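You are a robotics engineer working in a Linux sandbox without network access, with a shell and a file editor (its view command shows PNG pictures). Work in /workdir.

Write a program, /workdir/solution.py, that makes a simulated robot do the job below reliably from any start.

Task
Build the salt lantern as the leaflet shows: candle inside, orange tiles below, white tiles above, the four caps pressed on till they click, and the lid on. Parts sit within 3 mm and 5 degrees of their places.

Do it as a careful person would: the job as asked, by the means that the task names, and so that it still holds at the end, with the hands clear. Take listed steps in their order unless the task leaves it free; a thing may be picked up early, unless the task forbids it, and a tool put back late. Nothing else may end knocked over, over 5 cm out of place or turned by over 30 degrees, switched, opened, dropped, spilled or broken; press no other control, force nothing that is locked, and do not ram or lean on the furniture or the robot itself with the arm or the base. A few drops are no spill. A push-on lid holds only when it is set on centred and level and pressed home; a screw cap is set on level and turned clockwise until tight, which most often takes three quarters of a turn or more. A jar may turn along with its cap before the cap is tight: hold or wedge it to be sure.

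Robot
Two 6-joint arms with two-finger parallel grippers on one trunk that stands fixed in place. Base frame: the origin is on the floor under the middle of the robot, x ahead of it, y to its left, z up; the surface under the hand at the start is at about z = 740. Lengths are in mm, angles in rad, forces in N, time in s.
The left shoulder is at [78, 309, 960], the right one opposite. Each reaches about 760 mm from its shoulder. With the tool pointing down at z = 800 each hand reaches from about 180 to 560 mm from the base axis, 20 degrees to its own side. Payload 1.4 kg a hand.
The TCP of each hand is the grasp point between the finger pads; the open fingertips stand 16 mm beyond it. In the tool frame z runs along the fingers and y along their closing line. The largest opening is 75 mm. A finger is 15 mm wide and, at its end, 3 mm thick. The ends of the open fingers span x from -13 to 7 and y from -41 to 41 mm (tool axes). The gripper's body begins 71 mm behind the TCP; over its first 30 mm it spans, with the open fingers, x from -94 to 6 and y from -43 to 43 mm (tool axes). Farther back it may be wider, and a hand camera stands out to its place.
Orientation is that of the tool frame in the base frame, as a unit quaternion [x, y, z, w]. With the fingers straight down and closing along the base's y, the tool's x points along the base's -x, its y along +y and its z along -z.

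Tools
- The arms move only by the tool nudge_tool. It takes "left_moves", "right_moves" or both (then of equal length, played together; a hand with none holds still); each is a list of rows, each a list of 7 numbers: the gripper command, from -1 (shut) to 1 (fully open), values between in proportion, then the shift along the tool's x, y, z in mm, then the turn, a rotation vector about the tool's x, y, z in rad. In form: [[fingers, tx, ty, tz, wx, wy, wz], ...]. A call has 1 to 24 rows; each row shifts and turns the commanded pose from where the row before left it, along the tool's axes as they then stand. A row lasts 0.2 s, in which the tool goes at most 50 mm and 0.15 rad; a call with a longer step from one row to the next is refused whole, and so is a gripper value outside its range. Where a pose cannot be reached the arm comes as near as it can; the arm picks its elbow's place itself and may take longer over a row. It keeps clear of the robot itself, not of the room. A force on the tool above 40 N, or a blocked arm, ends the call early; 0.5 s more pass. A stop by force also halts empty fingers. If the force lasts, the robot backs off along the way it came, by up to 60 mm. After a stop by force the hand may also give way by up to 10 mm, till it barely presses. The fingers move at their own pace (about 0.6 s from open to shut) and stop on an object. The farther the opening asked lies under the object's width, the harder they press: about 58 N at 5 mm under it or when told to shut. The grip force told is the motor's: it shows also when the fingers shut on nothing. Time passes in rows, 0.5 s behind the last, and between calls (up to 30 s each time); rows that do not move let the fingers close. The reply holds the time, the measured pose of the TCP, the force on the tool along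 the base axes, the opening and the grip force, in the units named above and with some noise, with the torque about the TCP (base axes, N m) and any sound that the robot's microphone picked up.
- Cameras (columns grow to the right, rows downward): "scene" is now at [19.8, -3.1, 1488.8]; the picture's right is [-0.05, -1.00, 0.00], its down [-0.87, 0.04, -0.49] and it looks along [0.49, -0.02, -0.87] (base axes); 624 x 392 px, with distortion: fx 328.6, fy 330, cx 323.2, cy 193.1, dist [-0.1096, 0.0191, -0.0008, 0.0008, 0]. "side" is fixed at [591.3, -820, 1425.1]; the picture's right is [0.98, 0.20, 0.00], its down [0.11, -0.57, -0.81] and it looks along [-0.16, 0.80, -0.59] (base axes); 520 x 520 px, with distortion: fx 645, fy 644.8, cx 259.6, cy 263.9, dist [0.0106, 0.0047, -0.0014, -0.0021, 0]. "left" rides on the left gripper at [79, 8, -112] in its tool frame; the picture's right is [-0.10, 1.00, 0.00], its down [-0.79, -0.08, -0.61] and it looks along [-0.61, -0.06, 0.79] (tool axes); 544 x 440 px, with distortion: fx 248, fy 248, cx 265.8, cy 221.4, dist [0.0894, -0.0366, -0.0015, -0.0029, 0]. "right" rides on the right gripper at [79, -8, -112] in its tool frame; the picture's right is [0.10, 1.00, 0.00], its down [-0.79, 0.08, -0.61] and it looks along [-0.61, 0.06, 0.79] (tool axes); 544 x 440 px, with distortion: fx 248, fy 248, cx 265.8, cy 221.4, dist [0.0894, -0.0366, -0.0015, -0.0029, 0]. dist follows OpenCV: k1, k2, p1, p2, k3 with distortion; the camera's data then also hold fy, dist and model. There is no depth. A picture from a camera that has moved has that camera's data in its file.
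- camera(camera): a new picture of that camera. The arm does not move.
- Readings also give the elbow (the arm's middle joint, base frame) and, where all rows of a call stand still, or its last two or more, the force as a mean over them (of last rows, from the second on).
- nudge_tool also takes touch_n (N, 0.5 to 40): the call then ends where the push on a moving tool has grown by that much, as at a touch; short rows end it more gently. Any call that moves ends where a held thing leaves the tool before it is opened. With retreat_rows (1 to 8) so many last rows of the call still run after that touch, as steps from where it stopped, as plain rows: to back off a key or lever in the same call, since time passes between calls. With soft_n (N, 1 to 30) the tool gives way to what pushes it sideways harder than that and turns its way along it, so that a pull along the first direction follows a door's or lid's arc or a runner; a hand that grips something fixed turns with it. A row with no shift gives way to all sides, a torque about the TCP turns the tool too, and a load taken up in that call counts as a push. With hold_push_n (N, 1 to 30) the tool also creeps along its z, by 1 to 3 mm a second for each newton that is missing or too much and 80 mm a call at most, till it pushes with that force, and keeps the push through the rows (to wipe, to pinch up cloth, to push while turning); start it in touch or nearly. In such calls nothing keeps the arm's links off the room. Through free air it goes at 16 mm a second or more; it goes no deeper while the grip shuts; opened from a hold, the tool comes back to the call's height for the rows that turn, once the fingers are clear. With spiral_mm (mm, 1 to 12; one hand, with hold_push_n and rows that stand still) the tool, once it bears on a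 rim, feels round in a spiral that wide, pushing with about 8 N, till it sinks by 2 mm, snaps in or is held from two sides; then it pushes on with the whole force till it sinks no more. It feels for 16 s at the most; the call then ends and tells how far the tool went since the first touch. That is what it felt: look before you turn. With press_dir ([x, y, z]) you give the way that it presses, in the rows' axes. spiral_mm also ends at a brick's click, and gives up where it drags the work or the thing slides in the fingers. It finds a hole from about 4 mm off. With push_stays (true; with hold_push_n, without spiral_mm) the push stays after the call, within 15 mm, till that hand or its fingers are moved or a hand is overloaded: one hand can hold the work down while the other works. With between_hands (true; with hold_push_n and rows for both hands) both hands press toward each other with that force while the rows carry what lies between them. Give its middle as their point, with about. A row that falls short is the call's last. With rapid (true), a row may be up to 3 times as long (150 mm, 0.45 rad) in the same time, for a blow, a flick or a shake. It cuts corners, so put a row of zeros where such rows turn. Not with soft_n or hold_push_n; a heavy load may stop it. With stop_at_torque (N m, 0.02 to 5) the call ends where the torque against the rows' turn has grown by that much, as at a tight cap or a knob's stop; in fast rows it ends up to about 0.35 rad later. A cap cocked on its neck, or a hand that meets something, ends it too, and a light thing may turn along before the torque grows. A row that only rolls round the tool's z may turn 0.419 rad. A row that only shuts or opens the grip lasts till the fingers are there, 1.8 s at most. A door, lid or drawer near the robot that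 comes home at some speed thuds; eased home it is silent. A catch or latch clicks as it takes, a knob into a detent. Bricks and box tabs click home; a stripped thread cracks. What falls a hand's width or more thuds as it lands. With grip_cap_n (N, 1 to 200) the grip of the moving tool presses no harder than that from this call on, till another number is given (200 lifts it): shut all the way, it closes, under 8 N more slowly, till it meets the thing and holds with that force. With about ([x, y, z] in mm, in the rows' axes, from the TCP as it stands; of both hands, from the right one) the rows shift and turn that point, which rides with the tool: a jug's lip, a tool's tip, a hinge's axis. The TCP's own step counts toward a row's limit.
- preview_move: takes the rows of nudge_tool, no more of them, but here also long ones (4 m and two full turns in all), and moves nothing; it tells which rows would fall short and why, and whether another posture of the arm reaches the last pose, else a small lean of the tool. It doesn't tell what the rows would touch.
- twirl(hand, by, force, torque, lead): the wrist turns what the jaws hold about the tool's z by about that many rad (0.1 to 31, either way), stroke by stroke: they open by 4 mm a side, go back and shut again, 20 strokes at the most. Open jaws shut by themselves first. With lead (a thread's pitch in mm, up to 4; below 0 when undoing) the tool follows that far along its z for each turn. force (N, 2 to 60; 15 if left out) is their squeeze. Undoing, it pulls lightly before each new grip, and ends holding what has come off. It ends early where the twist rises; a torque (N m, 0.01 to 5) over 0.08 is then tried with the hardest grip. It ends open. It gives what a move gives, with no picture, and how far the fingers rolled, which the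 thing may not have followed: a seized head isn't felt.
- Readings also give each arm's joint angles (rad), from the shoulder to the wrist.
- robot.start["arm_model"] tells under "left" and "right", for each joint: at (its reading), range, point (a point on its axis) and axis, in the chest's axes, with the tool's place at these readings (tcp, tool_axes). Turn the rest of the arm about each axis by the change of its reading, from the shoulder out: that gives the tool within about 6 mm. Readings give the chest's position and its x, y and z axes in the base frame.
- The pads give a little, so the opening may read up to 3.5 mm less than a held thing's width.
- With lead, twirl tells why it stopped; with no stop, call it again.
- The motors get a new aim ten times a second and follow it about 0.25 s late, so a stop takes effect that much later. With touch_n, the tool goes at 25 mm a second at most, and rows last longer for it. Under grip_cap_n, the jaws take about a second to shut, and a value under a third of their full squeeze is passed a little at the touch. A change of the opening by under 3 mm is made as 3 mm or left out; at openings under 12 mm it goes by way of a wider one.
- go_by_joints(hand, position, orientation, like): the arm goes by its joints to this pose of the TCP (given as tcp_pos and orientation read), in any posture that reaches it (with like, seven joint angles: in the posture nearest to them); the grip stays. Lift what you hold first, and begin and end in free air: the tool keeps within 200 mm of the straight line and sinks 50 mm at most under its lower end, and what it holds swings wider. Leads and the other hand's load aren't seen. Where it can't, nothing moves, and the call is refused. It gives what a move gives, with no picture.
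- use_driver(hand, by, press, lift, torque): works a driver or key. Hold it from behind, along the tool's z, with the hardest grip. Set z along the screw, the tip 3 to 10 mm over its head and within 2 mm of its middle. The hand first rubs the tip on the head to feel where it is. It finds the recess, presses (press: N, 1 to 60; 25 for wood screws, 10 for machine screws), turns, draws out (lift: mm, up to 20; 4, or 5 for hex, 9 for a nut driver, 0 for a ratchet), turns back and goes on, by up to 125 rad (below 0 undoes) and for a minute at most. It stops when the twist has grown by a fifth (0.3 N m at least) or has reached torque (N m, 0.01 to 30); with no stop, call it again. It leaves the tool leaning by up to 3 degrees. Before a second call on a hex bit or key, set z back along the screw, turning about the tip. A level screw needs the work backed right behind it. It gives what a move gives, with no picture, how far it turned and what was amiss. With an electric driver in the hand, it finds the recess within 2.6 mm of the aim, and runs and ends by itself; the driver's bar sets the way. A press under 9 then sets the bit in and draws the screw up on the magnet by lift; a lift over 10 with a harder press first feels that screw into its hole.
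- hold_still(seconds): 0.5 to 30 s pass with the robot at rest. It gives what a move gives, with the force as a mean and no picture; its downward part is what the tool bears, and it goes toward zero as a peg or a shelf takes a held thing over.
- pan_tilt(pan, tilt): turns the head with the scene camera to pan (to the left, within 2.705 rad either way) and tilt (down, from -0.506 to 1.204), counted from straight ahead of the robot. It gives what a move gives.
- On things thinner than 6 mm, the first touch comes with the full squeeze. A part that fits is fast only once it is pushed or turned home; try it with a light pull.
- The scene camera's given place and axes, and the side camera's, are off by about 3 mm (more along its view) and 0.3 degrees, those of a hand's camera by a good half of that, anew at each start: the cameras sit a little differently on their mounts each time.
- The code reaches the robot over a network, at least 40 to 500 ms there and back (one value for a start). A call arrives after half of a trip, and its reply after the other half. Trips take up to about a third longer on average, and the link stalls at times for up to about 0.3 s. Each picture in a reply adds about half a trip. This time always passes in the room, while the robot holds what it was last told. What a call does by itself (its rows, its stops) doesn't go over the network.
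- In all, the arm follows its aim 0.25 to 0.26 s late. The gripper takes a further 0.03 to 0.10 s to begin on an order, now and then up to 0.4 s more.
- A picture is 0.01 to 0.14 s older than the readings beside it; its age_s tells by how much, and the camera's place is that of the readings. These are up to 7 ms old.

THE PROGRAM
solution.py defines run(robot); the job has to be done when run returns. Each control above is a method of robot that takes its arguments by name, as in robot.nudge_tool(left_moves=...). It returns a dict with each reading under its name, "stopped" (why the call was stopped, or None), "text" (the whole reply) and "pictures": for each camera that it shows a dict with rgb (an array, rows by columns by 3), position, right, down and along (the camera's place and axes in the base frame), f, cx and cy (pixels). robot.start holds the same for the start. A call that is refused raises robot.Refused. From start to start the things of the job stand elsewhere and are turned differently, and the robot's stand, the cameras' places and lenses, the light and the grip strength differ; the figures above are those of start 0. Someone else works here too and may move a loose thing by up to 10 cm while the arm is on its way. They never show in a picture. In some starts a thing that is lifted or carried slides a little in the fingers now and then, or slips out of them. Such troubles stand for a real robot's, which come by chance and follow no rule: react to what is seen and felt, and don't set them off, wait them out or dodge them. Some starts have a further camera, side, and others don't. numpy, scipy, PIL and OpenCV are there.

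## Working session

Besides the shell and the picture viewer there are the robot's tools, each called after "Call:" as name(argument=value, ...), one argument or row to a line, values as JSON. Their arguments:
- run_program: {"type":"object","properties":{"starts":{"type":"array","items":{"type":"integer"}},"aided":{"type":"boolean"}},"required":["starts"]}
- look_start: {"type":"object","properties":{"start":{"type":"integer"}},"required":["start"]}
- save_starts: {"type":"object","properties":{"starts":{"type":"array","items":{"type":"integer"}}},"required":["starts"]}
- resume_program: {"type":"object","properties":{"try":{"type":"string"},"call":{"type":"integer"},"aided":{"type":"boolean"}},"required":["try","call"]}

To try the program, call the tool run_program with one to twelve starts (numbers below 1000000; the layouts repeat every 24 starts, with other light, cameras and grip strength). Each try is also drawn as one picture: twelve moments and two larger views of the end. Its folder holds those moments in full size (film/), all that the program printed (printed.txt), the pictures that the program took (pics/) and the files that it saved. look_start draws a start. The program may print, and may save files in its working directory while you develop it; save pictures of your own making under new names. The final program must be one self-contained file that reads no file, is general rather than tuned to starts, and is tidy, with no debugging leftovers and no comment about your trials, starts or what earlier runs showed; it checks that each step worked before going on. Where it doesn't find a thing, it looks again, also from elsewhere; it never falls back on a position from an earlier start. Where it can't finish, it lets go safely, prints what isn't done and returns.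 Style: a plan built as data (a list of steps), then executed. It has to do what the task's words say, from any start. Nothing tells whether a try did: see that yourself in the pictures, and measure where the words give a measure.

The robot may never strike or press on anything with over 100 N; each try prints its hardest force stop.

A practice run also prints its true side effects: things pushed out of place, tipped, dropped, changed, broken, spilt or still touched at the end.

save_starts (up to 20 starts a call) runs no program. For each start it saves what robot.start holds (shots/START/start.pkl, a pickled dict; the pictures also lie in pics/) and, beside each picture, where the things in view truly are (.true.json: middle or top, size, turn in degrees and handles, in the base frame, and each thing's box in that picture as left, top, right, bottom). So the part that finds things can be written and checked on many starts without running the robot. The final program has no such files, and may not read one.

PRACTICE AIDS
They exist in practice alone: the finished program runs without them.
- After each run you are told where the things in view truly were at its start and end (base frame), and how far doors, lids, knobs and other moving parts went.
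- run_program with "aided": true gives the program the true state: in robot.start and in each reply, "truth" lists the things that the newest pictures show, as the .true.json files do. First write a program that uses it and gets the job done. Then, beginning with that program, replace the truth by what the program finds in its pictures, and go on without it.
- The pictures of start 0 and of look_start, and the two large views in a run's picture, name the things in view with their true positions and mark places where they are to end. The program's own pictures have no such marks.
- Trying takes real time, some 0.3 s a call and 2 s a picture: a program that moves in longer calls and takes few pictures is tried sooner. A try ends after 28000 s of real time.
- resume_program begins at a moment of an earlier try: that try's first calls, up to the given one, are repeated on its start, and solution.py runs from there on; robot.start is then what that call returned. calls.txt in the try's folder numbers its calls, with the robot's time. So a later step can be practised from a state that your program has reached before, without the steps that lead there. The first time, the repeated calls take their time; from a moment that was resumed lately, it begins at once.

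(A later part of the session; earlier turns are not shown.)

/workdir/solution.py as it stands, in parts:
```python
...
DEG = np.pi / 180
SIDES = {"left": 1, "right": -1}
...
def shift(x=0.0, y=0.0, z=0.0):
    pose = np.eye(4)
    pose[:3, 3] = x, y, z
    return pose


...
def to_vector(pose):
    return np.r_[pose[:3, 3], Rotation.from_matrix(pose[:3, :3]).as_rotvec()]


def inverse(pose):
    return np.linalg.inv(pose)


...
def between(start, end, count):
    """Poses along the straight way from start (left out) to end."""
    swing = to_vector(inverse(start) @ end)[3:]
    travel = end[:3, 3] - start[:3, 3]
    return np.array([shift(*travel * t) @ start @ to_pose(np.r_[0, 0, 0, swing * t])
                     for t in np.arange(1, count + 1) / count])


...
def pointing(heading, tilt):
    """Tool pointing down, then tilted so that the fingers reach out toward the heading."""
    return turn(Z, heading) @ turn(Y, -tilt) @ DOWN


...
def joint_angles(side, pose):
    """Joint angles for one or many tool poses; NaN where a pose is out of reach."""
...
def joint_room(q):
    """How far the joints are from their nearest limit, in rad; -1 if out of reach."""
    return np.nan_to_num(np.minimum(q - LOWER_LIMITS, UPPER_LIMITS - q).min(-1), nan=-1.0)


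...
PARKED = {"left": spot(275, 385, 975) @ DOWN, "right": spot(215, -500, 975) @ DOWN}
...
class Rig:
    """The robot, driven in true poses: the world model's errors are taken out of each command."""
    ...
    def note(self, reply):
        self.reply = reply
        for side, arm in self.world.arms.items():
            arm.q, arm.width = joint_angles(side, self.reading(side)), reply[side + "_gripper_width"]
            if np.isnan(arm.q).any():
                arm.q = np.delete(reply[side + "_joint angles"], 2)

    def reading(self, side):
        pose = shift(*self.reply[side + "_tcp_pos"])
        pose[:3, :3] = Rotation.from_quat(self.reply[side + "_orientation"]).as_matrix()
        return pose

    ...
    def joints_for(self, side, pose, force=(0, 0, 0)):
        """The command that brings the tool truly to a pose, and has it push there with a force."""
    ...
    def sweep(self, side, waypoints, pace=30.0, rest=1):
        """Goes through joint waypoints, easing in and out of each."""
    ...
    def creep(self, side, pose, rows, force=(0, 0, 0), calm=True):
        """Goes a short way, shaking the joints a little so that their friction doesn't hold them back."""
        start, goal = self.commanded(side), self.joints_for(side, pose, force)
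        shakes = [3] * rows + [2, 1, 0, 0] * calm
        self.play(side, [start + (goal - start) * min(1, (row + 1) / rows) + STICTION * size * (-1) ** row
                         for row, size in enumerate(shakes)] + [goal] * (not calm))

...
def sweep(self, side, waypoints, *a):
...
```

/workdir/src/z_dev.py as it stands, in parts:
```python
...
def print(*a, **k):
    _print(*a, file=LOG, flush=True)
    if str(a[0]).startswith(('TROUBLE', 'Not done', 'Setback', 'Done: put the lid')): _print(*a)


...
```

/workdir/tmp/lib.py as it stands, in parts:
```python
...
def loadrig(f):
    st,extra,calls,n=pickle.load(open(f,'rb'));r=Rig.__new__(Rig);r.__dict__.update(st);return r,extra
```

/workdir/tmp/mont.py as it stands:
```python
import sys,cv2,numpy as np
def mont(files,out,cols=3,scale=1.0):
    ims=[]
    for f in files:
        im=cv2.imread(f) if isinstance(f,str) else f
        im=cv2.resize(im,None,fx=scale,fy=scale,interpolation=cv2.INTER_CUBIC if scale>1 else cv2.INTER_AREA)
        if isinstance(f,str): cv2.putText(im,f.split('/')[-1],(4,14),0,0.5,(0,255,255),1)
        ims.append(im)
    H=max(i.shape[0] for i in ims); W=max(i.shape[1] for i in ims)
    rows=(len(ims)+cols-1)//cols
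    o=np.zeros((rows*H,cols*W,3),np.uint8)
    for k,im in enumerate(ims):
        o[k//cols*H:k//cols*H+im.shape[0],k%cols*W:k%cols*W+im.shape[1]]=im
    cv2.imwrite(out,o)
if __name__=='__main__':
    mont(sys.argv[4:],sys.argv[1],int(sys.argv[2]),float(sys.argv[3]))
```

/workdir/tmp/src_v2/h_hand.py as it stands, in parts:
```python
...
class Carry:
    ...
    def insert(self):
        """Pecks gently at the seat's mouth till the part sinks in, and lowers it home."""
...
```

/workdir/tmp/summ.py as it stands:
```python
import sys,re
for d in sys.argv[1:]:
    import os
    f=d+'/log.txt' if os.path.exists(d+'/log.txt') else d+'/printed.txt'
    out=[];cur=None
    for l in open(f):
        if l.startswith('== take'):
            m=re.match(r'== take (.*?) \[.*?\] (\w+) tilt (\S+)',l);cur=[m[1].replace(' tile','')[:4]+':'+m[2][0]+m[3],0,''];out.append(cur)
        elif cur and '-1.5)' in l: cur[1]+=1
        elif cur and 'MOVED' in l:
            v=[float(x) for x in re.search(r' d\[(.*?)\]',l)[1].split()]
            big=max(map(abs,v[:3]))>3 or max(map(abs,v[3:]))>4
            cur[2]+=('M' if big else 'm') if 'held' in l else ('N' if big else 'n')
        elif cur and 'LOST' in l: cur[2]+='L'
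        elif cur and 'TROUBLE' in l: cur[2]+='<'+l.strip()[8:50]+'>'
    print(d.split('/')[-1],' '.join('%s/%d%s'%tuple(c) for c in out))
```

```bash
cd /workdir && python3 tmp/summ.py runs/019_*; grep -n -A200 '== take cap' runs/019_start104/log.txt | cut -c1-260 | head -70
```

```text
019_start102 cand:l55/0nMmmmm cand:r35/0Nm post:r30/2nm post:r40/1m post:l45/1 post:r40/1 oran:r35/1L oran:r25/0 oran:r15/2 oran:r25/1 oran:r25/1 whit:r30/1 whit:r35/1 whit:r30/1 whit:r30/1 fram:r30/1 cap:r35/2 cap:r30/1 cap:r40/1 cap:r35/1 lid:l40/0n
019_start104 cand:l30/0L cand:l20/0 post:r35/1n post:l35/1 post:l35/1 post:l30/1 oran:r10/1 oran:r5/1 oran:r25/2 oran:r30/1N whit:r15/1 whit:r10/2 whit:r30/1 whit:r35/1 fram:r30/1 cap:r30/1 cap:r30/1L cap:l35/0 cap:r35/0 cap:l40/0 cap:r35/0 cap:l45/0 cap:r35/0
019_start106 cand:l25/0M post:l30/2m post:l30/1 post:l30/1 post:l30/1m oran:r25/1 oran:r35/2N oran:r25/1 oran:r25/1 whit:r30/1 whit:r25/1m whit:r30/2 whit:r35/2 fram:l30/1 cap:r25/1 cap:r30/1 cap:l50/0 cap:r35/0 cap:r15/1<end numpy.linalg.LinAlgError: SVD did not >
019_start107 cand:l30/0 post:r30/1 post:r40/1m post:l40/1 post:l40/2 oran:r25/2 oran:r25/1 oran:r25/1 oran:r25/1 whit:r30/2 whit:r30/1 whit:r30/4 whit:r30/1n fram:l40/1 cap:r30/1 cap:l30/1 cap:r40/1 cap:r-10/1L lid:r30/0
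460:== take cap [501.9 -411.6 748.4] right tilt 30 head -15 w18 cost 5.0 pinch [-0.0 -0.0 4.5] -> [489.6 -49.5 891.6] tilt 30 head 75 move 16 t=767
461-    v126 right ok [1.67 1.8  1.36] 
462-      cap steady fit 0.76/38 (3.4:1.2 s1.1) d[0.1 0.1 -0.0 -0.0 0.0 0.1] 
463-    c422 creep err [2.9 1.9 -1.4]  F [-0.3 0.1 -0.1] 
464-    v127 right ok [ 0.44 -0.52  0.66] 
465-      cap steady fit 0.59/39 (2.9:2.0 s1.4) d[0.0 0.0 0.0 -0.0 -0.0 -0.2] 
466-    c424 creep err [4.2 1.0 -1.5]  F [-0.5 -0.2 0.9] 
467-    c425 creep err [0.3 1.2 -1.3]  F [0.7 -0.3 0.1] 
468-    c426 creep err [0.5 0.4 1.1]  F [0.3 -0.1 -0.2] 
469-    v128 right ok [0.03 0.69 0.11] 
470-      cap steady fit 0.49/39 (2.4:2.5 s0.9) d[0.0 0.0 -0.0 -0.0 -0.0 0.0] 
471-    c428 grip 0 -> 16.8, tool moved [-0.3 0.5 -0.4]
472-    v129 right ok [-0.01 -0.37  0.08] 
473-      cap(held) steady fit 0.66/20 (1.8:0.9 s0.8) d[0.0 0.1 -0.0 -0.3 -0.5 0.9] 
474-    c430 creep err [-1.8 0.3 -2.8] miss [12.4 -360.7 -130.8 -1.1 0.2 -89.1] F [1.8 -0.7 -1.2] 
475-    v130 right ok [0.21 0.5  0.17] 
476-      cap(held) steady fit 1.00/22 (2.9:0.0 s0.6) d[0.1 0.1 -0.1 -0.2 -0.2 0.3] 
477-    v131 right ok [ 0.75 -0.81 -0.62] 
478-      cap(held) steady fit 1.00/22 (2.9:0.0 s0.5) d[0.0 0.2 -0.1 0.0 0.0 -0.0] 
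479-    c436 creep err [1.3 -0.5 0.8] miss [1.3 -0.4 14.8 0.2 -0.0 0.4] F [-0.2 0.0 -0.9] 
480-    v132 right ok [-0.39  0.49 -0.13] 
481-      cap(held) steady fit 0.87/22 (2.6:0.4 s0.5) d[0.0 0.1 -0.1 -0.0 0.0 -0.0] 
482-    c438 creep err [0.2 -0.2 -4.6] miss [-0.0 -0.2 0.9 -0.1 0.4 0.3] F [-2.2 -0.5 -0.6] (0, 0, -1.5)
483-    c439 creep err [1.6 0.9 3.1] miss [1.6 1.1 1.1 0.5 -0.1 0.0] F [-1.4 -0.3 0.4] 
484-    c440 creep err [0.8 0.5 0.9] miss [0.7 0.6 -0.1 0.3 0.1 0.2] F [-1.4 -0.7 6.0] (0, 0, -6)
485-    c441 creep err [1.1 -0.0 0.0] miss [0.9 0.0 -1.0 0.1 0.3 0.3] F [-0.6 0.4 11.2] (0, 0, -11)
486-   !! None ['heard: snap']
487-    c442 creep err [0.4 -0.9 -1.6] miss [0.2 -0.9 -2.6 -0.0 0.5 0.1] F [0.5 -0.5 15.1] (0, 0, -15)
488-    c443 creep err [1.8 1.2 -0.2] miss [1.7 1.3 -0.1 0.3 0.0 0.2] F [1.1 0.7 1.6] (0, 0, -2)
489-    c444 grip 36 -> 36.0, tool moved [0.4 -0.5 -1.1]
490-    c445 creep err [1.3 -0.8 -4.6]  F [2.0 1.3 0.7] 
491-    v133 right ok [-0.19  0.16 -0.2 ] 
492-      cap steady fit 0.93/39 (4.4:0.3 s0.5) d[0.3 0.2 0.0 0.0 0.0 0.0] 
493-## state at call 447 cap
494:== take cap [219.5 -451.9 748.5] right tilt 30 head -120 w18 cost 4.9 pinch [0.0 0.0 4.5] -> [391.1 -146.9 891.6] tilt 30 head 45 move 17 t=817
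495-    v134 right ok [ 1.74  0.95 -0.69] 
496-      cap steady fit 0.82/38 (3.8:0.9 s1.6) d[-0.9 -1.4 0.0 0.0 -0.0 -0.0] 
497-    c452 creep err [3.7 -0.1 -0.3]  F [0.4 0.1 0.7] 
498-    v135 right ok [ 0.18 -0.24  0.4 ] 
499-      cap steady fit 0.72/39 (3.6:1.4 s2.4) d[0.0 0.0 0.1 0.0 -0.0 0.1] 
500-    c454 creep err [2.8 -0.3 -0.1]  F [-0.8 0.4 0.1] 
501-    c455 creep err [2.5 -1.5 0.5]  F [-0.3 -0.7 -0.7] 
502-    c456 creep err [0.0 -0.1 -0.0]  F [-0.4 0.5 -0.9] 
503-    v136 right ok [ 0.21  0.48 -0.09] 
504-      cap steady fit 0.64/39 (3.1:1.7 s0.7) d[-0.1 -0.1 -0.0 0.0 -0.0 -0.1] 
505-    c458 grip 0 -> 16.8, tool moved [0.4 -0.2 0.2]
506-    v137 right ok [ 0.1  -0.04  0.  ] 
507-      cap(held) LOST fit 0.45/21 (1.4:1.5 s0.8) d[0.0 0.0 0.0 0.0 -0.0 0.0]  was 1.4:1.5
508-    c460 creep err [0.5 -0.7 -1.1] miss [170.0 308.4 -128.9 0.4 0.0 -164.8] F [2.2 -0.4 -2.3] 
509-    v138 right ok [ 0.56  0.39 -0.29] 
510-      cap(held) steady fit 0.91/21 (2.6:0.2 s1.0) d[-0.1 -0.2 0.0 0.4 -0.1 0.3] 
511-    v139 right ok [ 0.17 -1.54 -0.62] 
512-      cap(held) steady fit 0.91/21 (2.6:0.2 s0.7) d[0.1 0.2 0.0 0.3 0.0 0.3] 
513-    c466 creep err [2.8 -0.7 0.3] miss [-2.7 0.7 14.3 0.1 -0.1 0.1] F [0.1 0.6 0.5] 
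514-    v140 right ok [-0.65  0.82 -0.17] 
515-      cap(held) steady fit 1.00/21 (2.9:0.0 s0.7) d[0.2 0.2 0.1 0.0 -0.1 -0.1] 
516-    c468 creep err [2.6 -0.8 -0.3] miss [-2.6 0.7 13.7 -0.1 -0.1 0.2] F [0.7 -0.2 0.5] 
517-    c469 creep err [0.2 -0.1 -0.0] miss [-0.2 0.1 14.0 0.1 -0.1 -0.0] F [-0.7 -0.8 -0.1] 
518-    c470 creep err [-2.0 -0.3 -3.8] miss [2.3 0.4 1.6 0.3 -0.7 0.1] F [0.6 -0.6 -0.4] (0, 0, -1.5)
519-    c471 creep err [1.7 0.7 3.9] miss [-1.7 -0.7 2.0 -0.1 0.3 0.1] F [0.2 0.6 1.4] 
520-    c472 creep err [0.7 0.2 1.7] miss [-0.7 -0.2 0.7 -0.1 0.0 0.3] F [-0.8 -0.1 6.7] (0, 0, -6)
521-    c473 creep err [0.2 -0.6 1.1] miss [-0.1 0.6 0.1 -0.1 -0.2 0.3] F [0.3 -0.4 9.7] (0, 0, -11)
522-   !! None ['heard: snap']
523-    c474 creep err [-1.2 -1.7 -0.7] miss [1.4 1.8 -1.7 0.1 -0.5 0.3] F [-1.3 -0.9 15.1] (0, 0, -15)
524-    c475 creep err [0.2 0.5 0.1] miss [-0.2 -0.5 0.1 0.0 0.0 0.4] F [-0.7 1.2 0.7] (0, 0, -2)
525-    c476 grip 36 -> 35.7, tool moved [-0.7 -0.7 -0.3]
526-    c477 creep err [1.1 0.0 -0.7]  F [0.8 0.1 1.0] 
527-    v141 right ok [-0.06  0.04 -0.14] 
528-      cap steady fit 0.67/40 (3.3:1.5 s1.1) d[-0.5 -0.5 0.1 0.1 -0.1 0.0] 
529-## state at call 479 cap
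```

```bash
cd /workdir && grep -n -A200 '== take cap' runs/019_start106/log.txt | cut -c1-260 | tail -75
```

```text
583-    c522 creep err [13.3 0.2 -13.9] miss [-0.1 13.0 0.1 -1.0 -0.4 -0.6] F [3.7 0.6 3.9] 
584-    c523 creep err [12.5 0.5 -6.4] miss [-0.5 12.4 -0.9 -0.2 -0.1 -0.7] F [1.2 0.6 5.5] (0, 0, -1.5)
585-    c524 creep err [12.4 0.7 0.8] miss [-0.8 12.4 -1.1 0.1 0.2 -0.7] F [-0.6 -0.7 6.0] 
586-    c525 creep err [11.9 0.8 -1.8] miss [-0.8 11.8 -2.8 -0.2 -0.3 -0.6] F [-4.9 -3.3 8.7] (0, 0, -6)
587-    c526 creep err [11.6 0.7 -2.4] miss [-0.8 11.5 -3.4 -0.2 0.0 -0.5] F [0.2 -0.8 15.5] (0, 0, -11)
588-    c527 creep err [11.9 0.3 -3.2] miss [-0.3 11.8 -4.2 -0.3 -0.2 -0.6] F [-0.6 0.2 19.7] (0, 0, -15)
589-    c528 creep err [11.5 0.5 -4.3] miss [-0.6 11.4 -5.3 -0.4 -0.1 -0.4] F [-0.5 -0.6 21.4] (0, 0, -19)
590-    c529 creep err [9.8 0.0 -6.5] miss [-0.0 9.5 -7.5 -0.8 -0.3 -0.4] F [-0.8 -0.7 24.7] (0, 0, -23)
591-    c530 creep err [9.2 0.3 -8.9] miss [-0.2 8.9 -9.9 -0.9 -0.7 -0.5] F [2.6 1.1 29.6] (0, 0, -27)
592-    c531 creep err [8.4 0.3 -12.9] miss [-0.0 7.9 -13.9 -1.7 -0.9 -0.5] F [1.7 -0.3 31.1] (0, 0, -32)
593-    c532 creep err [7.6 -0.6 -14.0] miss [0.8 7.2 -15.0 -1.6 -0.8 -0.3] F [-0.7 -0.7 36.3] (0, 0, -37)
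594-    c533 creep err [11.7 1.3 -1.6] miss [-1.3 11.6 -1.6 -0.4 -0.1 -0.5] F [-2.1 -2.8 4.6] (0, 0, -2)
595-   give_up at call 533 the cap didn't click
596-    c534 grip 0 -> 16.8, tool moved [0.0 0.0 0.0]
597-    c535 creep err [9.4 2.1 -14.1] miss [-3.3 20.5 -0.6 -2.2 -0.7 -1.2] F [-4.7 -2.4 -0.3] 
598-   !! None ['right hand out of reach, approached as far as the arm can: row 2 (row 2: joint 4 at its end (1 is at the shoulder); short by 5.0 mm and 0.0 rad)']
599-Traceback (most recent call last):
600-  File "solution.py", line 2133, in build_in
601-    carry.press(step.push, step.click)
602-    ~~~~~~~~~~~^^^^^^^^^^^^^^^^^^^^^^^
603-  File "solution.py", line 1995, in press
604-    self.fail("didn't click")
605-    ~~~~~~~~~^^^^^^^^^^^^^^^^
606-  File "solution.py", line 1882, in fail
607-    raise Trouble(f"the {self.thing.kind} {what}")
608-<run_path>.Trouble: the cap didn't click
609-
610-During handling of the above exception, another exception occurred:
611-
612-Traceback (most recent call last):
613-  File "solution.py", line 2417, in run
614-    try: _run(robot)
615-         ~~~~^^^^^^^
616-  File "solution.py", line 2217, in run
617-    carry_out(rig, to_do[0])
618-    ~~~~~~~~~^^^^^^^^^^^^^^^
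619-  File "solution.py", line 2207, in carry_out
620-    persist(rig, advance, step)
621-    ~~~~~~~^^^^^^^^^^^^^^^^^^^^
622-  File "solution.py", line 2197, in persist
623-    return action(rig, *arguments)
624-  File "solution.py", line 2335, in new
625-    r = old(*a, **k)
626-  File "solution.py", line 2166, in advance
627-    return build_in(rig, step, move)
628-  File "solution.py", line 2129, in build_in
629-    with Carry(rig, move, lambda: true_seat(world, step, move.target)) as carry:
630-         ~~~~~^^^^^^^^^^^^^^^^^^^^^^^^^^^^^^^^^^^^^^^^^^^^^^^^^^^^^^^^
631-  File "solution.py", line 1879, in __exit__
632-    self.give_up()
633-    ~~~~~~~~~~~~^^
634-  File "solution.py", line 2335, in new
635-    r = old(*a, **k)
636-  File "solution.py", line 2032, in give_up
637-    if thing.hand and self.lifted and rig.grip(side, 0) > 3:
638-                                      ~~~~~~~~^^^^^^^^^
639-  File "solution.py", line 2335, in new
640-    r = old(*a, **k)
641-  File "solution.py", line 1195, in grip
642-    self.play(side, [self.commanded(side)] * rest)
643-    ~~~~~~~~~^^^^^^^^^^^^^^^^^^^^^^^^^^^^^^^^^^^^^
644-  File "solution.py", line 1133, in play
645-    step = to_vector(inverse(last) @ pose)
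646-  File "solution.py", line 65, in to_vector
647-    return np.r_[pose[:3, 3], Rotation.from_matrix(pose[:3, :3]).as_rotvec()]
648-                              ~~~~~~~~~~~~~~~~~~~~^^^^^^^^^^^^^^
649-  File "scipy/spatial/transform/_rotation.pyx", line 1159, in scipy.spatial.transform._rotation.Rotation.from_matrix
651-    u, s, vh = gufunc(a, signature=signature)
652-               ~~~~~~^^^^^^^^^^^^^^^^^^^^^^^^
654-    raise LinAlgError("SVD did not converge")
655-numpy.linalg.LinAlgError: SVD did not converge
656-
657-TROUBLE end numpy.linalg.LinAlgError: SVD did not converge
```

```bash
cd /workdir && sed -n '529,600p' runs/019_start104/log.txt | cut -c1-300; echo ......; sed -n '525,584p' runs/019_start106/log.txt | cut -c1-300;  python3 - <<'E'
import pickle,numpy as np
s=pickle.load(open('shots/0/start.pkl','rb'))
m=s['arm_model']
print(m['left'].keys() if isinstance(m['left'],dict) else type(m['left']))
print(m['left'])
E
```

```text
## state at call 479 cap
== take cap [326.9 -162.3 748.4] left tilt 35 head -1 w18 cost 5.1 pinch [0.0 0.0 4.7] -> [391.4 -49.0 891.7] tilt 35 head -90 move 18 t=880
    v142 left ok [-0.53  0.53 -1.67] ora0.26 bas0.40
      cap steady fit 0.76/41 (3.7:1.2 s1.1) d[-0.0 0.1 0.0 -0.0 -0.0 0.0] TRUE [-10.0 0.4 -0.4] tilt 0/0.2
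   !! None ["left hand out of reach, approached as far as the arm can: row 1 (row 1: the arm would meet the robot's body; short by 4.0 mm and 0.017 rad)"]
   give_up at call 485 the left arm fell short: out of reach
    c486 grip 36 -> 36.0, tool moved [0.1 0.1 0.1]
   !! None ["left hand out of reach, approached as far as the arm can: row 1 (row 1: the arm would meet the robot's body; short by 3.0 mm and 0.017 rad)"]
Setback: the left arm fell short: out of reach.
## state at call 487 cap
== take cap [327.0 -162.4 748.4] right tilt 35 head -1 w18 cost 6.6 pinch [0.0 0.0 4.7] -> [391.3 -49.4 891.7] tilt 35 head 90 move 19 t=896
   !! None ["right hand out of reach, approached as far as the arm can: row 18 (row 18: the arm would meet the robot's body; short by 10.0 mm and 0.0 rad)"]
   give_up at call 490 the right arm fell short: out of reach
    c491 grip 36 -> 35.7, tool moved [-0.1 0.1 -0.1]
    c492 creep err [-0.2 -0.6 -3.4]  F [0.8 0.6 -0.6] 
Setback: the right arm fell short: out of reach.
## state at call 493 cap
== take cap [327.0 -162.4 748.4] left tilt 40 head -1 w18 cost 6.1 pinch [0.0 0.0 4.8] -> [391.3 -49.4 891.7] tilt 40 head -90 move 20 t=914
   !! None ["left hand out of reach, approached as far as the arm can: row 23 (row 23: the arm would meet the robot's body; short by 11.0 mm and 0.017 rad)"]
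   give_up at call 495 the left arm fell short: out of reach
    c496 grip 36 -> 36.0, tool moved [-0.0 0.0 0.1]
   !! None ["left hand out of reach, approached as far as the arm can: row 1 (row 1: the arm would meet the robot's body; short by 3.0 mm and 0.017 rad)"]
Setback: the left arm fell short: out of reach.
## state at call 497 cap
== take cap [327.0 -162.4 748.4] right tilt 35 head -1 w18 cost 8.1 pinch [0.0 0.0 4.7] -> [391.3 -49.4 891.7] tilt 35 head 90 move 21 t=926
   !! None ["right hand out of reach, approached as far as the arm can: row 17 (row 17: the arm would meet the robot's body; short by 6.0 mm and 0.0 rad)"]
   give_up at call 500 the right arm fell short: out of reach
    c501 grip 36 -> 35.7, tool moved [0.2 -0.5 0.1]
    c502 creep err [0.1 -0.8 -3.0]  F [1.0 1.4 0.2] 
Setback: the right arm fell short: out of reach.
## state at call 503 cap
== take cap [327.0 -162.4 748.4] left tilt 45 head 14 w18 cost 10.6 pinch [0.0 0.0 4.8] -> [391.3 -49.4 891.7] tilt 45 head -90 move 22 t=943
   give_up at call 504 no free way for the left hand
    c505 grip 36 -> 36.0, tool moved [-0.0 -0.0 -0.0]
Setback: no free way for the left hand.
## state at call 505 cap
== take cap [327.0 -162.4 748.4] right tilt 35 head -1 w18 cost 10.9 pinch [0.0 0.0 4.7] -> [391.3 -49.4 891.7] tilt 35 head 90 move 23 t=950
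   !! None ["right hand out of reach, approached as far as the arm can: row 17 (row 17: the arm would meet the robot's body; short by 10.0 mm and 0.0 rad)"]
   give_up at call 506 the right arm fell short: out of reach
    c507 grip 36 -> 35.7, tool moved [-0.0 0.1 -0.0]
    c508 creep err [0.3 -2.3 -1.4]  F [0.4 1.4 -1.1] 
Setback: the right arm fell short: out of reach.
Not done (too many setbacks in a row): press the caps on; put the lid on.
......
    v137 right ok [ 0.84 -1.74 -1.02] 
      cap(held) steady fit 0.95/21 (2.8:0.1 s0.6) d[0.0 0.1 -0.0 0.1 -0.1 0.1] 
    c474 creep err [0.3 -0.2 -1.9] miss [-0.3 0.2 12.1 -0.2 0.1 0.1] F [0.3 0.6 -0.4] 
    v138 right ok [-0.68  0.77  0.11] 
      cap(held) steady fit 1.00/21 (2.9:0.0 s0.5) d[0.1 0.1 0.1 0.0 -0.1 -0.0] 
    c476 creep err [-0.2 0.4 -2.9] miss [0.2 -0.5 11.1 -0.2 0.2 0.3] F [1.1 -0.3 0.4] 
    c477 creep err [-0.4 0.9 -1.5] miss [0.4 -0.9 12.5 -0.2 0.0 0.1] F [-1.0 -0.3 0.3] 
    c478 creep err [1.1 -0.1 -0.9] miss [-1.1 0.0 13.2 -0.2 0.2 -0.0] F [0.3 0.3 -0.1] 
    c479 creep err [0.1 -0.5 -3.9] miss [0.0 0.6 1.6 0.2 -0.3 -0.4] F [1.4 0.6 1.1] (0, 0, -1.5)
    c480 creep err [2.0 1.4 3.7] miss [-2.2 -1.5 1.7 -0.5 0.6 -0.4] F [-0.1 -0.6 1.7] 
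    c481 creep err [-0.0 0.7 1.2] miss [-0.0 -0.8 0.3 -0.3 0.2 -0.0] F [0.1 -0.1 7.4] (0, 0, -6)
   !! None ['heard: snap']
    c482 creep err [-0.6 -0.5 -0.8] miss [0.6 0.5 -1.8 0.2 -0.2 0.1] F [-1.3 -2.1 12.5] (0, 0, -11)
    c483 creep err [0.6 -0.5 0.1] miss [-0.7 0.5 0.1 0.1 0.0 -0.1] F [-1.4 -0.3 1.7] (0, 0, -2)
    c484 grip 36 -> 35.9, tool moved [-0.4 0.6 -0.3]
    c485 creep err [1.9 -1.2 -2.9]  F [-1.7 -0.2 -0.8] 
    v139 right ok [ 0.32 -0.88 -0.48] 
      cap steady fit 0.75/41 (3.7:1.3 s1.1) d[-0.2 -0.4 0.1 0.2 -0.1 0.0] 
## state at call 487 cap
== take cap [207.2 -359.4 748.5] left tilt 50 head -90 w18 cost 8.6 pinch [0.0 0.0 4.9] -> [476.2 -48.5 891.4] tilt 50 head -75 move 17 t=857
    v140 left ok [ 2.18  2.07 -3.11] 
      cap steady fit 0.88/40 (4.3:0.6 s2.1) d[0.1 0.0 0.0 -0.0 0.0 0.0] 
   !! None ["left hand out of reach, approached as far as the arm can: row 1 (row 1: the arm would meet the robot's body; short by 14.0 mm and 0.035 rad)"]
   give_up at call 493 the left arm fell short: out of reach
    c494 grip 36 -> 35.9, tool moved [0.0 0.0 0.0]
   !! None ["left hand out of reach, approached as far as the arm can: row 1 (row 1: the arm would meet the robot's body; short by 7.0 mm and 0.035 rad)"]
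Setback: the left arm fell short: out of reach.
## state at call 495 cap
== take cap [207.2 -359.5 748.6] right tilt 35 head -90 w18 cost 10.7 pinch [-0.0 0.0 4.7] -> [476.7 49.7 891.5] tilt 35 head 75 move 18 t=875
   !! None ["left hand out of reach, approached as far as the arm can: row 1 (row 1: the arm would meet the robot's body; short by 13.0 mm and 0.0 rad)"]
   give_up at call 496 the left arm fell short: out of reach
    c497 grip 36 -> 35.9, tool moved [0.0 0.0 0.0]
Setback: the left arm fell short: out of reach.
## state at call 497 cap
== take cap [207.2 -359.5 748.6] right tilt 15 head -90 w18 cost 10.2 pinch [-0.0 0.0 4.1] -> [476.2 -48.4 891.4] tilt 15 head 30 move 19 t=878
    v141 right ok [ 0.79  1.78 -0.08] 
      cap steady fit 0.81/38 (3.2:0.9 s1.2) d[-0.1 0.0 -0.0 0.0 -0.0 0.2] 
    c504 creep err [0.9 1.1 -1.3]  F [-2.3 0.2 6.4] 
    v142 right ok [0.17 1.32 0.13] 
      cap steady fit 0.76/45 (4.0:1.4 s0.8) d[-0.0 0.0 0.0 -0.0 -0.0 0.2] 
    c506 creep err [1.1 1.5 -1.6]  F [-1.0 1.7 11.0] 
    c507 creep err [0.9 1.5 -1.6]  F [-2.2 0.2 9.3] 
    c508 creep err [1.3 1.5 -1.1]  F [-0.6 1.5 8.3] 
    v143 right ok [0.28 0.87 0.06] 
      cap steady fit 0.75/43 (3.9:1.4 s0.9) d[0.0 -0.0 0.0 0.0 0.0 0.4] 
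    c510 grip 0 -> 16.8, tool moved [5.0 -2.6 -0.1]
    v144 right ok [ 0.12  0.61 -0.1 ] 
      cap(held) steady fit 1.00/24 (3.2:0.0 s3.6) d[-0.3 0.5 0.9 -0.1 -0.2 0.2] 
    c512 creep err [-1.4 -2.8 -5.5] miss [316.1 -262.6 -133.0 -1.1 -4.5 -120.3] F [0.7 -0.2 -1.2] 
    v145 right ok [0.03 0.27 0.08] 
      cap(held) steady fit 0.92/24 (3.0:0.2 s1.1) d[-0.2 0.2 -0.1 0.2 0.1 -0.0] 
    v146 right ok [ 1.04 -1.54  0.11] 
      cap(held) steady fit 0.90/24 (2.9:0.3 s0.5) d[-0.0 0.1 -0.1 0.2 0.0 0.2] 
    c518 creep err [13.9 -3.8 -14.4] miss [3.9 13.3 -0.3 -2.0 -0.5 -0.6] F [0.3 0.0 2.2] 
    v147 right ok [0.02 0.2  0.23] 
      cap(held) steady fit 0.78/24 (2.6:0.7 s0.4) d[-0.0 -0.0 0.0 -0.0 0.1 -0.1] 
    c520 creep err [13.5 -3.2 -14.3] miss [3.3 13.0 -0.3 -1.7 -0.7 -0.8] F [-2.4 -0.9 1.4] 
    c521 creep err [14.2 -1.3 -14.4] miss [1.4 13.8 -0.3 -1.2 -0.5 -0.7] F [0.4 0.0 1.9] 
    c522 creep err [13.3 0.2 -13.9] miss [-0.1 13.0 0.1 -1.0 -0.4 -0.6] F [3.7 0.6 3.9] 
    c523 creep err [12.5 0.5 -6.4] miss [-0.5 12.4 -0.9 -0.2 -0.1 -0.7] F [1.2 0.6 5.5] (0, 0, -1.5)
dict_keys(['at', 'range', 'point', 'axis', 'slides', 'tcp', 'tool_axes'])
{'at': [-0.47403, 0.08954, 0.0, 1.8038, 1.24617, 1.58668, -0.47176], 'range': [[-2.58309, 3.01942], [-1.53589, 2.05949], [0.0, 0.0], [0.03491, 3.05433], [-1.53589, 1.53589], [0.03491, 3.10669], [-2.05949, 2.05949]], 'point': [[60.0, 300.0, -40.9], [77.8, 309.1, 0.0], [77.8, 309.1, 0.0], [98.8, 319.9, 262.9], [322.5, 434.6, 242.2], [357.8, 452.7, 168.3], [322.4, 435.2, 132.9]], 'axis': [[0.0, 0.0, -1.0], [-0.4564, 0.8898, 0.0], [0.0, 0.0, 0.0], [-0.4564, 0.8898, 0.0], [-0.4564, 0.8898, 0.0], [0.8898, 0.4564, 0.0021], [0.0054, -0.0151, 0.9999]], 'slides': [False, False, False, False, False, False, False], 'tcp': [277.7, 437.1, 2.1], 'tool_axes':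 [[-1.0, -0.0022, 0.0054], [-0.0021, 0.9999, 0.0152], [-0.0054, 0.0151, -0.9999]]}
```

```bash
cd /workdir && cat src/[a-e]_*.py > solution.py && cat >> solution.py <<'E'

import pickle
def run(robot):
    np.set_printoptions(precision=1, suppress=True)
    rig = Rig(robot)
    for side in SIDES:
        rig.sweep(side, [rig.joints_for(side, PARKED[side])])
    rng = np.random.default_rng(0); out = []
    def row(a, b): return [1.0] + to_vector(inverse(a) @ b).tolist()
    while len(out) < 1800:
        side = rng.choice(list(SIDES))
        P = shift(*rng.uniform((150, -560, 745), (380, 560, 950))) @ pointing(rng.uniform(-130, 130) * DEG, rng.uniform(-20, 65) * DEG)
        if joint_room(joint_angles(side, P)) < 0.05: continue
        Q = shift(110, 0, 70) @ P
        try:
            r = robot.preview_move(**{side + '_moves': [row(rig.command[side], Q), row(Q, P)]})
            out.append((str(side), P, r['text']))
        except robot.Refused as e:
            out.append((str(side), P, 'REFUSED ' + str(e)))
    pickle.dump(out, open('probe.pkl', 'wb'))
    def raw(side, rows, label):
        r = robot.nudge_tool(**{side + '_moves': rows}); rig.note(r)
        print(label, np.array(r[side + '_tcp_pos']), r['stopped'], [l for l in r['text'].split('\n') if 'reach' in l])
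    for side, P in (('right', shift(290, -162, 800) @ pointing(0, 45 * DEG)), ('left', shift(280, -162, 810) @ pointing(0, 45 * DEG))):
        Q = shift(90, 0, 120) @ P
        rig.sweep(side, [joint_angles(side, Q)], rest=3)
        print('at', Q[:3, 3], rig.reading(side)[:3, 3], 'goal', P[:3, 3])
        way = [Q] + list(between(Q, P, 10))
        raw(side, [row(a, b) for a, b in zip(way, way[1:])], 'in')
        raw(side, [[1, 0, 0, 0, 0, 0, 0]] * 2, 'still')
        raw(side, [[1, 0, 0, 0, 0, 0, 0]] * 2, 'still')
        raw(side, [row(b, a) for a, b in zip(way, way[1:])] + [[1, 0, 0, 0, 0, 0, 0]] * 2, 'back')
        T = rig.reading(side)
        try:
            r = robot.go_by_joints(hand=side, position=T[:3, 3].tolist(), orientation=Rotation.from_matrix(T[:3, :3]).as_quat().tolist()); rig.note(r)
            print('gbj', r['text'])
        except robot.Refused as e: print('refused', e)
        rig.command[side] = T
        rig.sweep(side, [joint_angles(side, Q)], rest=3); rig.creep(side, Q, 2)
        print('at', Q[:3, 3], rig.reading(side)[:3, 3])
        rig.sweep(side, [joint_angles(side, PARKED[side])], rest=3)
E
python3 -c "
import json
for t in json.load(open('shots/0/pics/000_scene.true.json'))[:0]: print(t)"; python3 - <<'E'
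import json,glob
for s in range(24):
    j=json.load(open(f'/workdir/shots/{s}/pics/000_scene.true.json'));ts=j['things'] if isinstance(j,dict) else j
    print(s,[ (t['name'][:8],t['centre']) for t in ts if t['centre'][0]<400 and -300<t['centre'][1]<-20][:3])
E
```

```text
0 [('brass ca', [241.0, -141.0, 748.0])]
1 [('orange s', [399.0, -188.0, 777.0])]
2 []
3 [('orange s', [340.0, -203.0, 777.0]), ('orange s', [338.0, -283.0, 777.0]), ('white sa', [339.0, -243.0, 777.0])]
4 [('brass ca', [320.0, -49.0, 748.0])]
5 [('orange s', [347.0, -188.0, 777.0]), ('orange s', [345.0, -268.0, 777.0]), ('white sa', [346.0, -228.0, 777.0])]
6 [('walnut t', [275.0, -57.0, 759.0]), ('brass ca', [368.0, -230.0, 748.0])]
7 [('orange s', [362.0, -198.0, 777.0]), ('orange s', [348.0, -277.0, 777.0]), ('white sa', [355.0, -237.0, 777.0])]
8 [('orange s', [269.0, -246.0, 777.0]), ('orange s', [393.0, -273.0, 777.0]), ('white sa', [388.0, -233.0, 777.0])]
9 []
10 [('orange s', [332.0, -184.0, 777.0]), ('orange s', [328.0, -264.0, 777.0]), ('white sa', [330.0, -224.0, 777.0])]
11 [('walnut t', [267.0, -44.0, 759.0]), ('brass ca', [240.0, -159.0, 748.0])]
12 [('orange s', [383.0, -236.0, 777.0]), ('white sa', [380.0, -276.0, 777.0])]
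13 [('orange s', [352.0, -200.0, 777.0]), ('orange s', [350.0, -280.0, 777.0]), ('white sa', [351.0, -240.0, 777.0])]
14 [('orange s', [360.0, -212.0, 777.0]), ('orange s', [347.0, -291.0, 777.0]), ('white sa', [353.0, -251.0, 777.0])]
15 [('orange s', [384.0, -191.0, 777.0]), ('orange s', [381.0, -271.0, 777.0]), ('white sa', [383.0, -231.0, 777.0])]
16 [('orange s', [299.0, -240.0, 777.0]), ('white sa', [291.0, -279.0, 777.0])]
17 [('orange s', [391.0, -275.0, 777.0])]
18 []
19 [('orange s', [301.0, -249.0, 777.0]), ('white sa', [307.0, -289.0, 777.0])]
20 [('orange s', [328.0, -273.0, 777.0])]
21 [('orange s', [328.0, -228.0, 777.0]), ('white sa', [332.0, -268.0, 777.0])]
22 []
23 [('orange s', [279.0, -272.0, 777.0]), ('white sa', [399.0, -278.0, 777.0])]Traceback (most recent call last):
  File "<string>", line 3, in <module>
    for t in json.load(open('shots/0/pics/000_scene.true.json'))[:0]: print(t)
             ~~~~~~~~~~~~~~~~~~~~~~~~~~~~~~~~~~~~~~~~~~~~~~~~~~~^^^^
KeyError: slice(None, 0, None)
```

Call:
run_program(
  starts=[9],
  aided=true,
)

```text
start 9: the program ran to its end; ended at 215 s after 1822 calls; force stops 0; side effects: none; picture: runs/020_start9/film.png
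truly, at the start (base frame, mm): battery candle middle [456.0, 386.0, 771.0], turned 111.0 degrees; grooved post middle [502.0, 221.0, 822.0], turned 6.0 degrees; grooved post middle [510.0, 152.0, 822.0], turned 6.0 degrees; grooved post middle [579.0, 160.0, 822.0], turned -174.0 degrees; grooved post middle [572.0, 229.0, 822.0], turned -174.0 degrees; orange salt tile middle [433.0, -193.0, 777.0], turned -4.0 degrees; orange salt tile middle [550.0, -241.0, 777.0], turned -4.0 degrees; orange salt tile middle [427.0, -273.0, 777.0], turned -4.0 degrees; orange salt tile middle [544.0, -321.0, 777.0], turned -4.0 degrees; white salt tile middle [552.0, -201.0, 777.0], turned -4.0 degrees; white salt tile middle [430.0, -233.0, 777.0], turned -4.0 degrees; white salt tile middle [547.0, -281.0, 777.0], turned -4.0 degrees; white salt tile middle [424.0, -313.0, 777.0], turned -4.0 degrees; walnut top frame middle [281.0, 95.0, 759.0], turned -95.0 degrees; brass lantern lid middle [398.0, 263.0, 755.0], turned -142.0 degrees; brass cap middle [517.0, -398.0, 748.0], turned -9.0 degrees
truly, at the end (base frame, mm): battery candle middle [456.0, 386.0, 771.0], turned 111.0 degrees; grooved post middle [502.0, 221.0, 822.0], turned 6.0 degrees; grooved post middle [510.0, 152.0, 822.0], turned 6.0 degrees; grooved post middle [579.0, 160.0, 822.0], turned -174.0 degrees; grooved post middle [572.0, 229.0, 822.0], turned -174.0 degrees; orange salt tile middle [433.0, -193.0, 777.0], turned -4.0 degrees; orange salt tile middle [550.0, -241.0, 777.0], turned -4.0 degrees; orange salt tile middle [427.0, -273.0, 777.0], turned -4.0 degrees; orange salt tile middle [544.0, -321.0, 777.0], turned -4.0 degrees; white salt tile middle [552.0, -201.0, 777.0], turned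 -4.0 degrees; white salt tile middle [430.0, -233.0, 777.0], turned -4.0 degrees; white salt tile middle [547.0, -281.0, 777.0], turned -4.0 degrees; white salt tile middle [424.0, -313.0, 777.0], turned -4.0 degrees; walnut top frame middle [281.0, 95.0, 759.0], turned -95.0 degrees; brass lantern lid middle [398.0, 263.0, 755.0], turned -142.0 degrees; brass cap middle [517.0, -398.0, 748.0], turned -9.0 degrees
at [ 380. -162.  920.] [ 379.2 -161.4  918.7] goal [ 290. -162.  800.]
in [ 324.  -163.2  845. ] None ["right hand out of reach, approached as far as the arm can: row 7 (row 7: the arm would meet the robot's body; short by 10.0 mm and 0.0 rad)"]
still [ 323.9 -163.1  845. ] None []
still [ 323.9 -163.1  845. ] None []
back [ 412.3 -163.   963.4] None []
gbj clock: 182.7
left_tcp_pos: [275.0, 386.8, 975.2]
left_orientation: [0.0, 1.0, 0.003, -0.005]
left_ft_force: [1.1, -0.3, 1.0]
left_ft_torque: [0.01, 0.02, 0.01]
left_gripper_width: 75.0
left_gripper_force: 0.2
left_joint angles: [-0.318, 0.012, 0.0, 1.834, 1.304, 1.58, -0.318]
left_elbow: [82.0, 307.0, 1224.0]
right_tcp_pos: [412.2, -162.8, 963.5]
right_orientation: [0.002, 0.922, -0.001, 0.386]
right_ft_force: [-0.2, -0.1, -0.5]
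right_ft_torque: [0.0, 0.01, 0.02]
right_gripper_width: 75.0
right_gripper_force: 0.1
right_joint angles: [0.48, -0.065, 0.0, 2.101, 0.374, 1.909, 0.354]
right_elbow: [63.0, -299.1, 1223.1]
chest position: [0.1, 0.0, 960.0]
chest axes: [[1.0, 0.0, 0.0], [0.0, 1.0, 0.0], [0.0, 0.0, 1.0]]
head pan, tilt: [0.161, 1.049]
at [ 380. -162.  920.] [ 380.1 -162.7  919.3]
at [ 370. -162.  930.] [ 369.6 -160.5  932. ] goal [ 280. -162.  810.]
in [ 306.2 -162.5  845.8] None ["left hand out of reach, approached as far as the arm can: row 8 (row 8: the arm would meet the robot's body; short by 15.0 mm and 0.0 rad)"]
still [ 306.2 -162.5  845.8] None []
still [ 306.2 -162.5  845.8] None []
back [ 388.3 -161.6  953.3] None ["left hand out of reach, approached as far as the arm can: row 10 (row 10: the arm can't take that pose from this posture; short by 13.0 mm and 0.0 rad)"]
gbj clock: 204.9
left_tcp_pos: [387.7, -163.9, 956.0]
left_orientation: [-0.001, 0.923, -0.002, 0.386]
left_ft_force: [2.1, -4.2, 0.7]
left_ft_torque: [0.04, 0.03, -0.01]
left_gripper_width: 75.0
left_gripper_force: 0.0
left_joint angles: [1.093, 1.096, 0.0, 0.347, 1.258, 2.253, 0.937]
left_elbow: [177.1, 74.1, 1081.1]
right_tcp_pos: [212.3, -501.6, 975.9]
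right_orientation: [0.0, 1.0, -0.005, 0.0]
right_ft_force: [-0.3, 1.3, 0.4]
right_ft_torque: [0.0, 0.02, -0.03]
right_gripper_width: 75.0
right_gripper_force: 0.0
right_joint angles: [-0.794, 0.028, 0.0, 1.813, 1.293, 1.578, -0.794]
right_elbow: [79.0, -320.0, 1224.1]
chest position: [0.1, 0.0, 960.0]
chest axes: [[1.0, 0.0, 0.0], [0.0, 1.0, 0.0], [0.0, 0.0, 1.0]]
head pan, tilt: [0.161, 1.049]
at [ 370. -162.  930.] [ 368.7 -161.3  931.2]
```

```bash
cd /workdir && sed -n '484,512p' runs/019_start106/calls.txt | cut -c1-250; OMP_NUM_THREADS=1 python3 - <<'E'
import sys; sys.path.insert(0,'tmp')
from lib import *
for f in sorted(glob.glob('runs/019_start106/[sx]*.pkl'))[-7:]:
    r,_=loadrig(f)
    print(f,[(s,r.command[s][:3,3],r.reading(s)[:3,3]-r.command[s][:3,3]) for s in SIDES])
E
```

```text
484 854.2 s nudge_tool
485 855.6 s nudge_tool
486 857.0 s nudge_tool
487 857.0 s camera
488 863.5 s nudge_tool
489 869.2 s nudge_tool
490 871.2 s nudge_tool
491 871.2 s camera
492 872.7 s nudge_tool
493 873.5 s nudge_tool
494 874.5 s nudge_tool
495 875.2 s nudge_tool
496 877.4 s nudge_tool
497 878.3 s nudge_tool
498 885.0 s nudge_tool
499 887.7 s nudge_tool
500 893.3 s nudge_tool
501 894.0 s nudge_tool
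502 894.1 s camera
503 895.6 s nudge_tool
504 897.5 s nudge_tool
505 897.6 s camera
506 899.7 s nudge_tool
507 901.5 s nudge_tool
508 903.2 s nudge_tool
509 903.3 s camera
510 904.8 s nudge_tool
511 904.8 s camera
512 906.4 s nudge_tool
runs/019_start106/s394.pkl [('left', array([276.04, 384.54, 973.88]), array([ 2.96,  0.66, -1.68])), ('right', array([479.66,  11.96, 926.28]), array([-0.46, -0.96, -6.58]))]
runs/019_start106/s423.pkl [('left', array([385.1 ,   6.44, 941.15]), array([-0.8 ,  1.56, -4.95])), ('right', array([ 221.48, -502.61,  973.41]), array([ 3.22,  2.41, -3.51]))]
runs/019_start106/s455.pkl [('left', array([276.1 , 384.59, 973.97]), array([ 2.1 ,  0.71, -0.77])), ('right', array([381.31,  53.54, 952.52]), array([ 1.09, -0.44, -2.22]))]
runs/019_start106/s487.pkl [('left', array([276.1 , 384.59, 973.97]), array([ 2.1 ,  0.71, -0.77])), ('right', array([380.06, -44.05, 953.01]), array([-1.46, -0.55, -7.21]))]
runs/019_start106/s495.pkl [('left', array([ 209.4, -351.9,  778. ]), array([0., 0., 0.])), ('right', array([ 221.38, -502.51,  973.66]), array([ 2.42, -0.49, -5.16]))]
runs/019_start106/s497.pkl [('left', array([ 209.4, -351.9,  778. ]), array([0., 0., 0.])), ('right', array([ 221.38, -502.51,  973.66]), array([ 2.42, -0.49, -5.16]))]
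runs/019_start106/x536.pkl [('left', array([276.05, 384.59, 973.91]), array([ 2.05, -0.89, -4.51])), ('right', array([501.3, -39.2, 916. ]), array([0., 0., 0.]))]
```

```bash
cd /workdir && python3 - <<'E'
import pickle,collections,re
o=pickle.load(open('runs/020_start9/probe.pkl','rb'))
c=collections.Counter(re.sub(r'-?[\d.]+','N',t)[:260] for _,_,t in o)
for k,v in c.most_common(25): print(v,repr(k))
E
```

```text
1200 'every row is in reach'
93 "left hand would fall short: row N (row N: the arm would meet the robot's body; short by N mm and N rad; no clear posture reaches the last pose from here)"
83 "right hand would fall short: row N (row N: the arm would meet the robot's body; short by N mm and N rad; no clear posture reaches the last pose from here; it does with the tool turned by [N, N, N] rad about the base axes)"
70 "left hand would fall short: row N (row N: the arm would meet the robot's body; short by N mm and N rad; no clear posture reaches the last pose from here; it does with the tool turned by [N, N, N] rad about the base axes)"
68 "right hand would fall short: row N (row N: the arm would meet the robot's body; short by N mm and N rad; no clear posture reaches the last pose from here)"
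55 'left hand would fall short: row N (row N: joint N at its end (N is at the shoulder); short by N mm and N rad; another posture of the arm reaches the last pose)'
55 'right hand would fall short: row N, N (row N: joint N at its end (N is at the shoulder); short by N mm and N rad; another posture of the arm reaches the last pose)'
55 'left hand would fall short: row N, N (row N: joint N at its end (N is at the shoulder); short by N mm and N rad; another posture of the arm reaches the last pose)'
43 'right hand would fall short: row N (row N: joint N at its end (N is at the shoulder); short by N mm and N rad; another posture of the arm reaches the last pose)'
9 "left hand would fall short: row N, N (row N: the arm can't take that pose from this posture; short by N mm and N rad; another posture of the arm reaches the last pose)"
8 "left hand would fall short: row N (row N: the arm can't take that pose from this posture; short by N mm and N rad; another posture of the arm reaches the last pose)"
8 "right hand would fall short: row N, N (row N: the arm would meet the robot's body; short by N mm and N rad; no clear posture reaches the last pose from here)"
7 "right hand would fall short: row N, N (row N: the arm can't take that pose from this posture; short by N mm and N rad; another posture of the arm reaches the last pose)"
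6 "right hand would fall short: row N (row N: the arm can't take that pose from this posture; short by N mm and N rad; another posture of the arm reaches the last pose)"
5 "right hand would fall short: row N, N (row N: the arm can't take that pose from this posture; short by N mm and N rad; no clear posture reaches the last pose from here; it does with the tool turned by [N, N, N] rad about the base axes)"
5 'left hand would fall short: row N, N (row N: joint N at its end (N is at the shoulder); short by N mm and N rad; no clear posture reaches the last pose from here)'
4 "left hand would fall short: row N, N (row N: the arm would meet the robot's body; short by N mm and N rad; no clear posture reaches the last pose from here)"
4 'left hand would fall short: row N (row N: the arm is stretched; short by N mm and N rad; another posture of the arm reaches the last pose)'
4 'left hand would fall short: row N, N (row N: the arm is stretched; short by N mm and N rad; another posture of the arm reaches the last pose)'
3 "left hand would fall short: row N, N (row N: the arm can't take that pose from this posture; short by N mm and N rad; no clear posture reaches the last pose from here)"
3 'right hand would fall short: row N (row N: the arm is stretched; short by N mm and N rad; another posture of the arm reaches the last pose)'
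2 'right hand would fall short: row N (row N: the arm would meet the other arm; short by N mm and N rad; no clear posture reaches the last pose from here; it does with the tool turned by [N, N, N] rad about the base axes)'
1 'left hand would fall short: row N (row N: the arm would meet the other arm; short by N mm and N rad; no clear posture reaches the last pose from here; it does with the tool turned by [N, N, N] rad about the base axes)'
1 "left hand would fall short: row N, N (row N: the arm would meet the robot's body; short by N mm and N rad; no clear posture reaches the last pose from here; it does with the tool turned by [N, N, N] rad about the base axes)"
1 'right hand would fall short: row N, N (row N: the arm is stretched; short by N mm and N rad; another posture of the arm reaches the last pose)'
```

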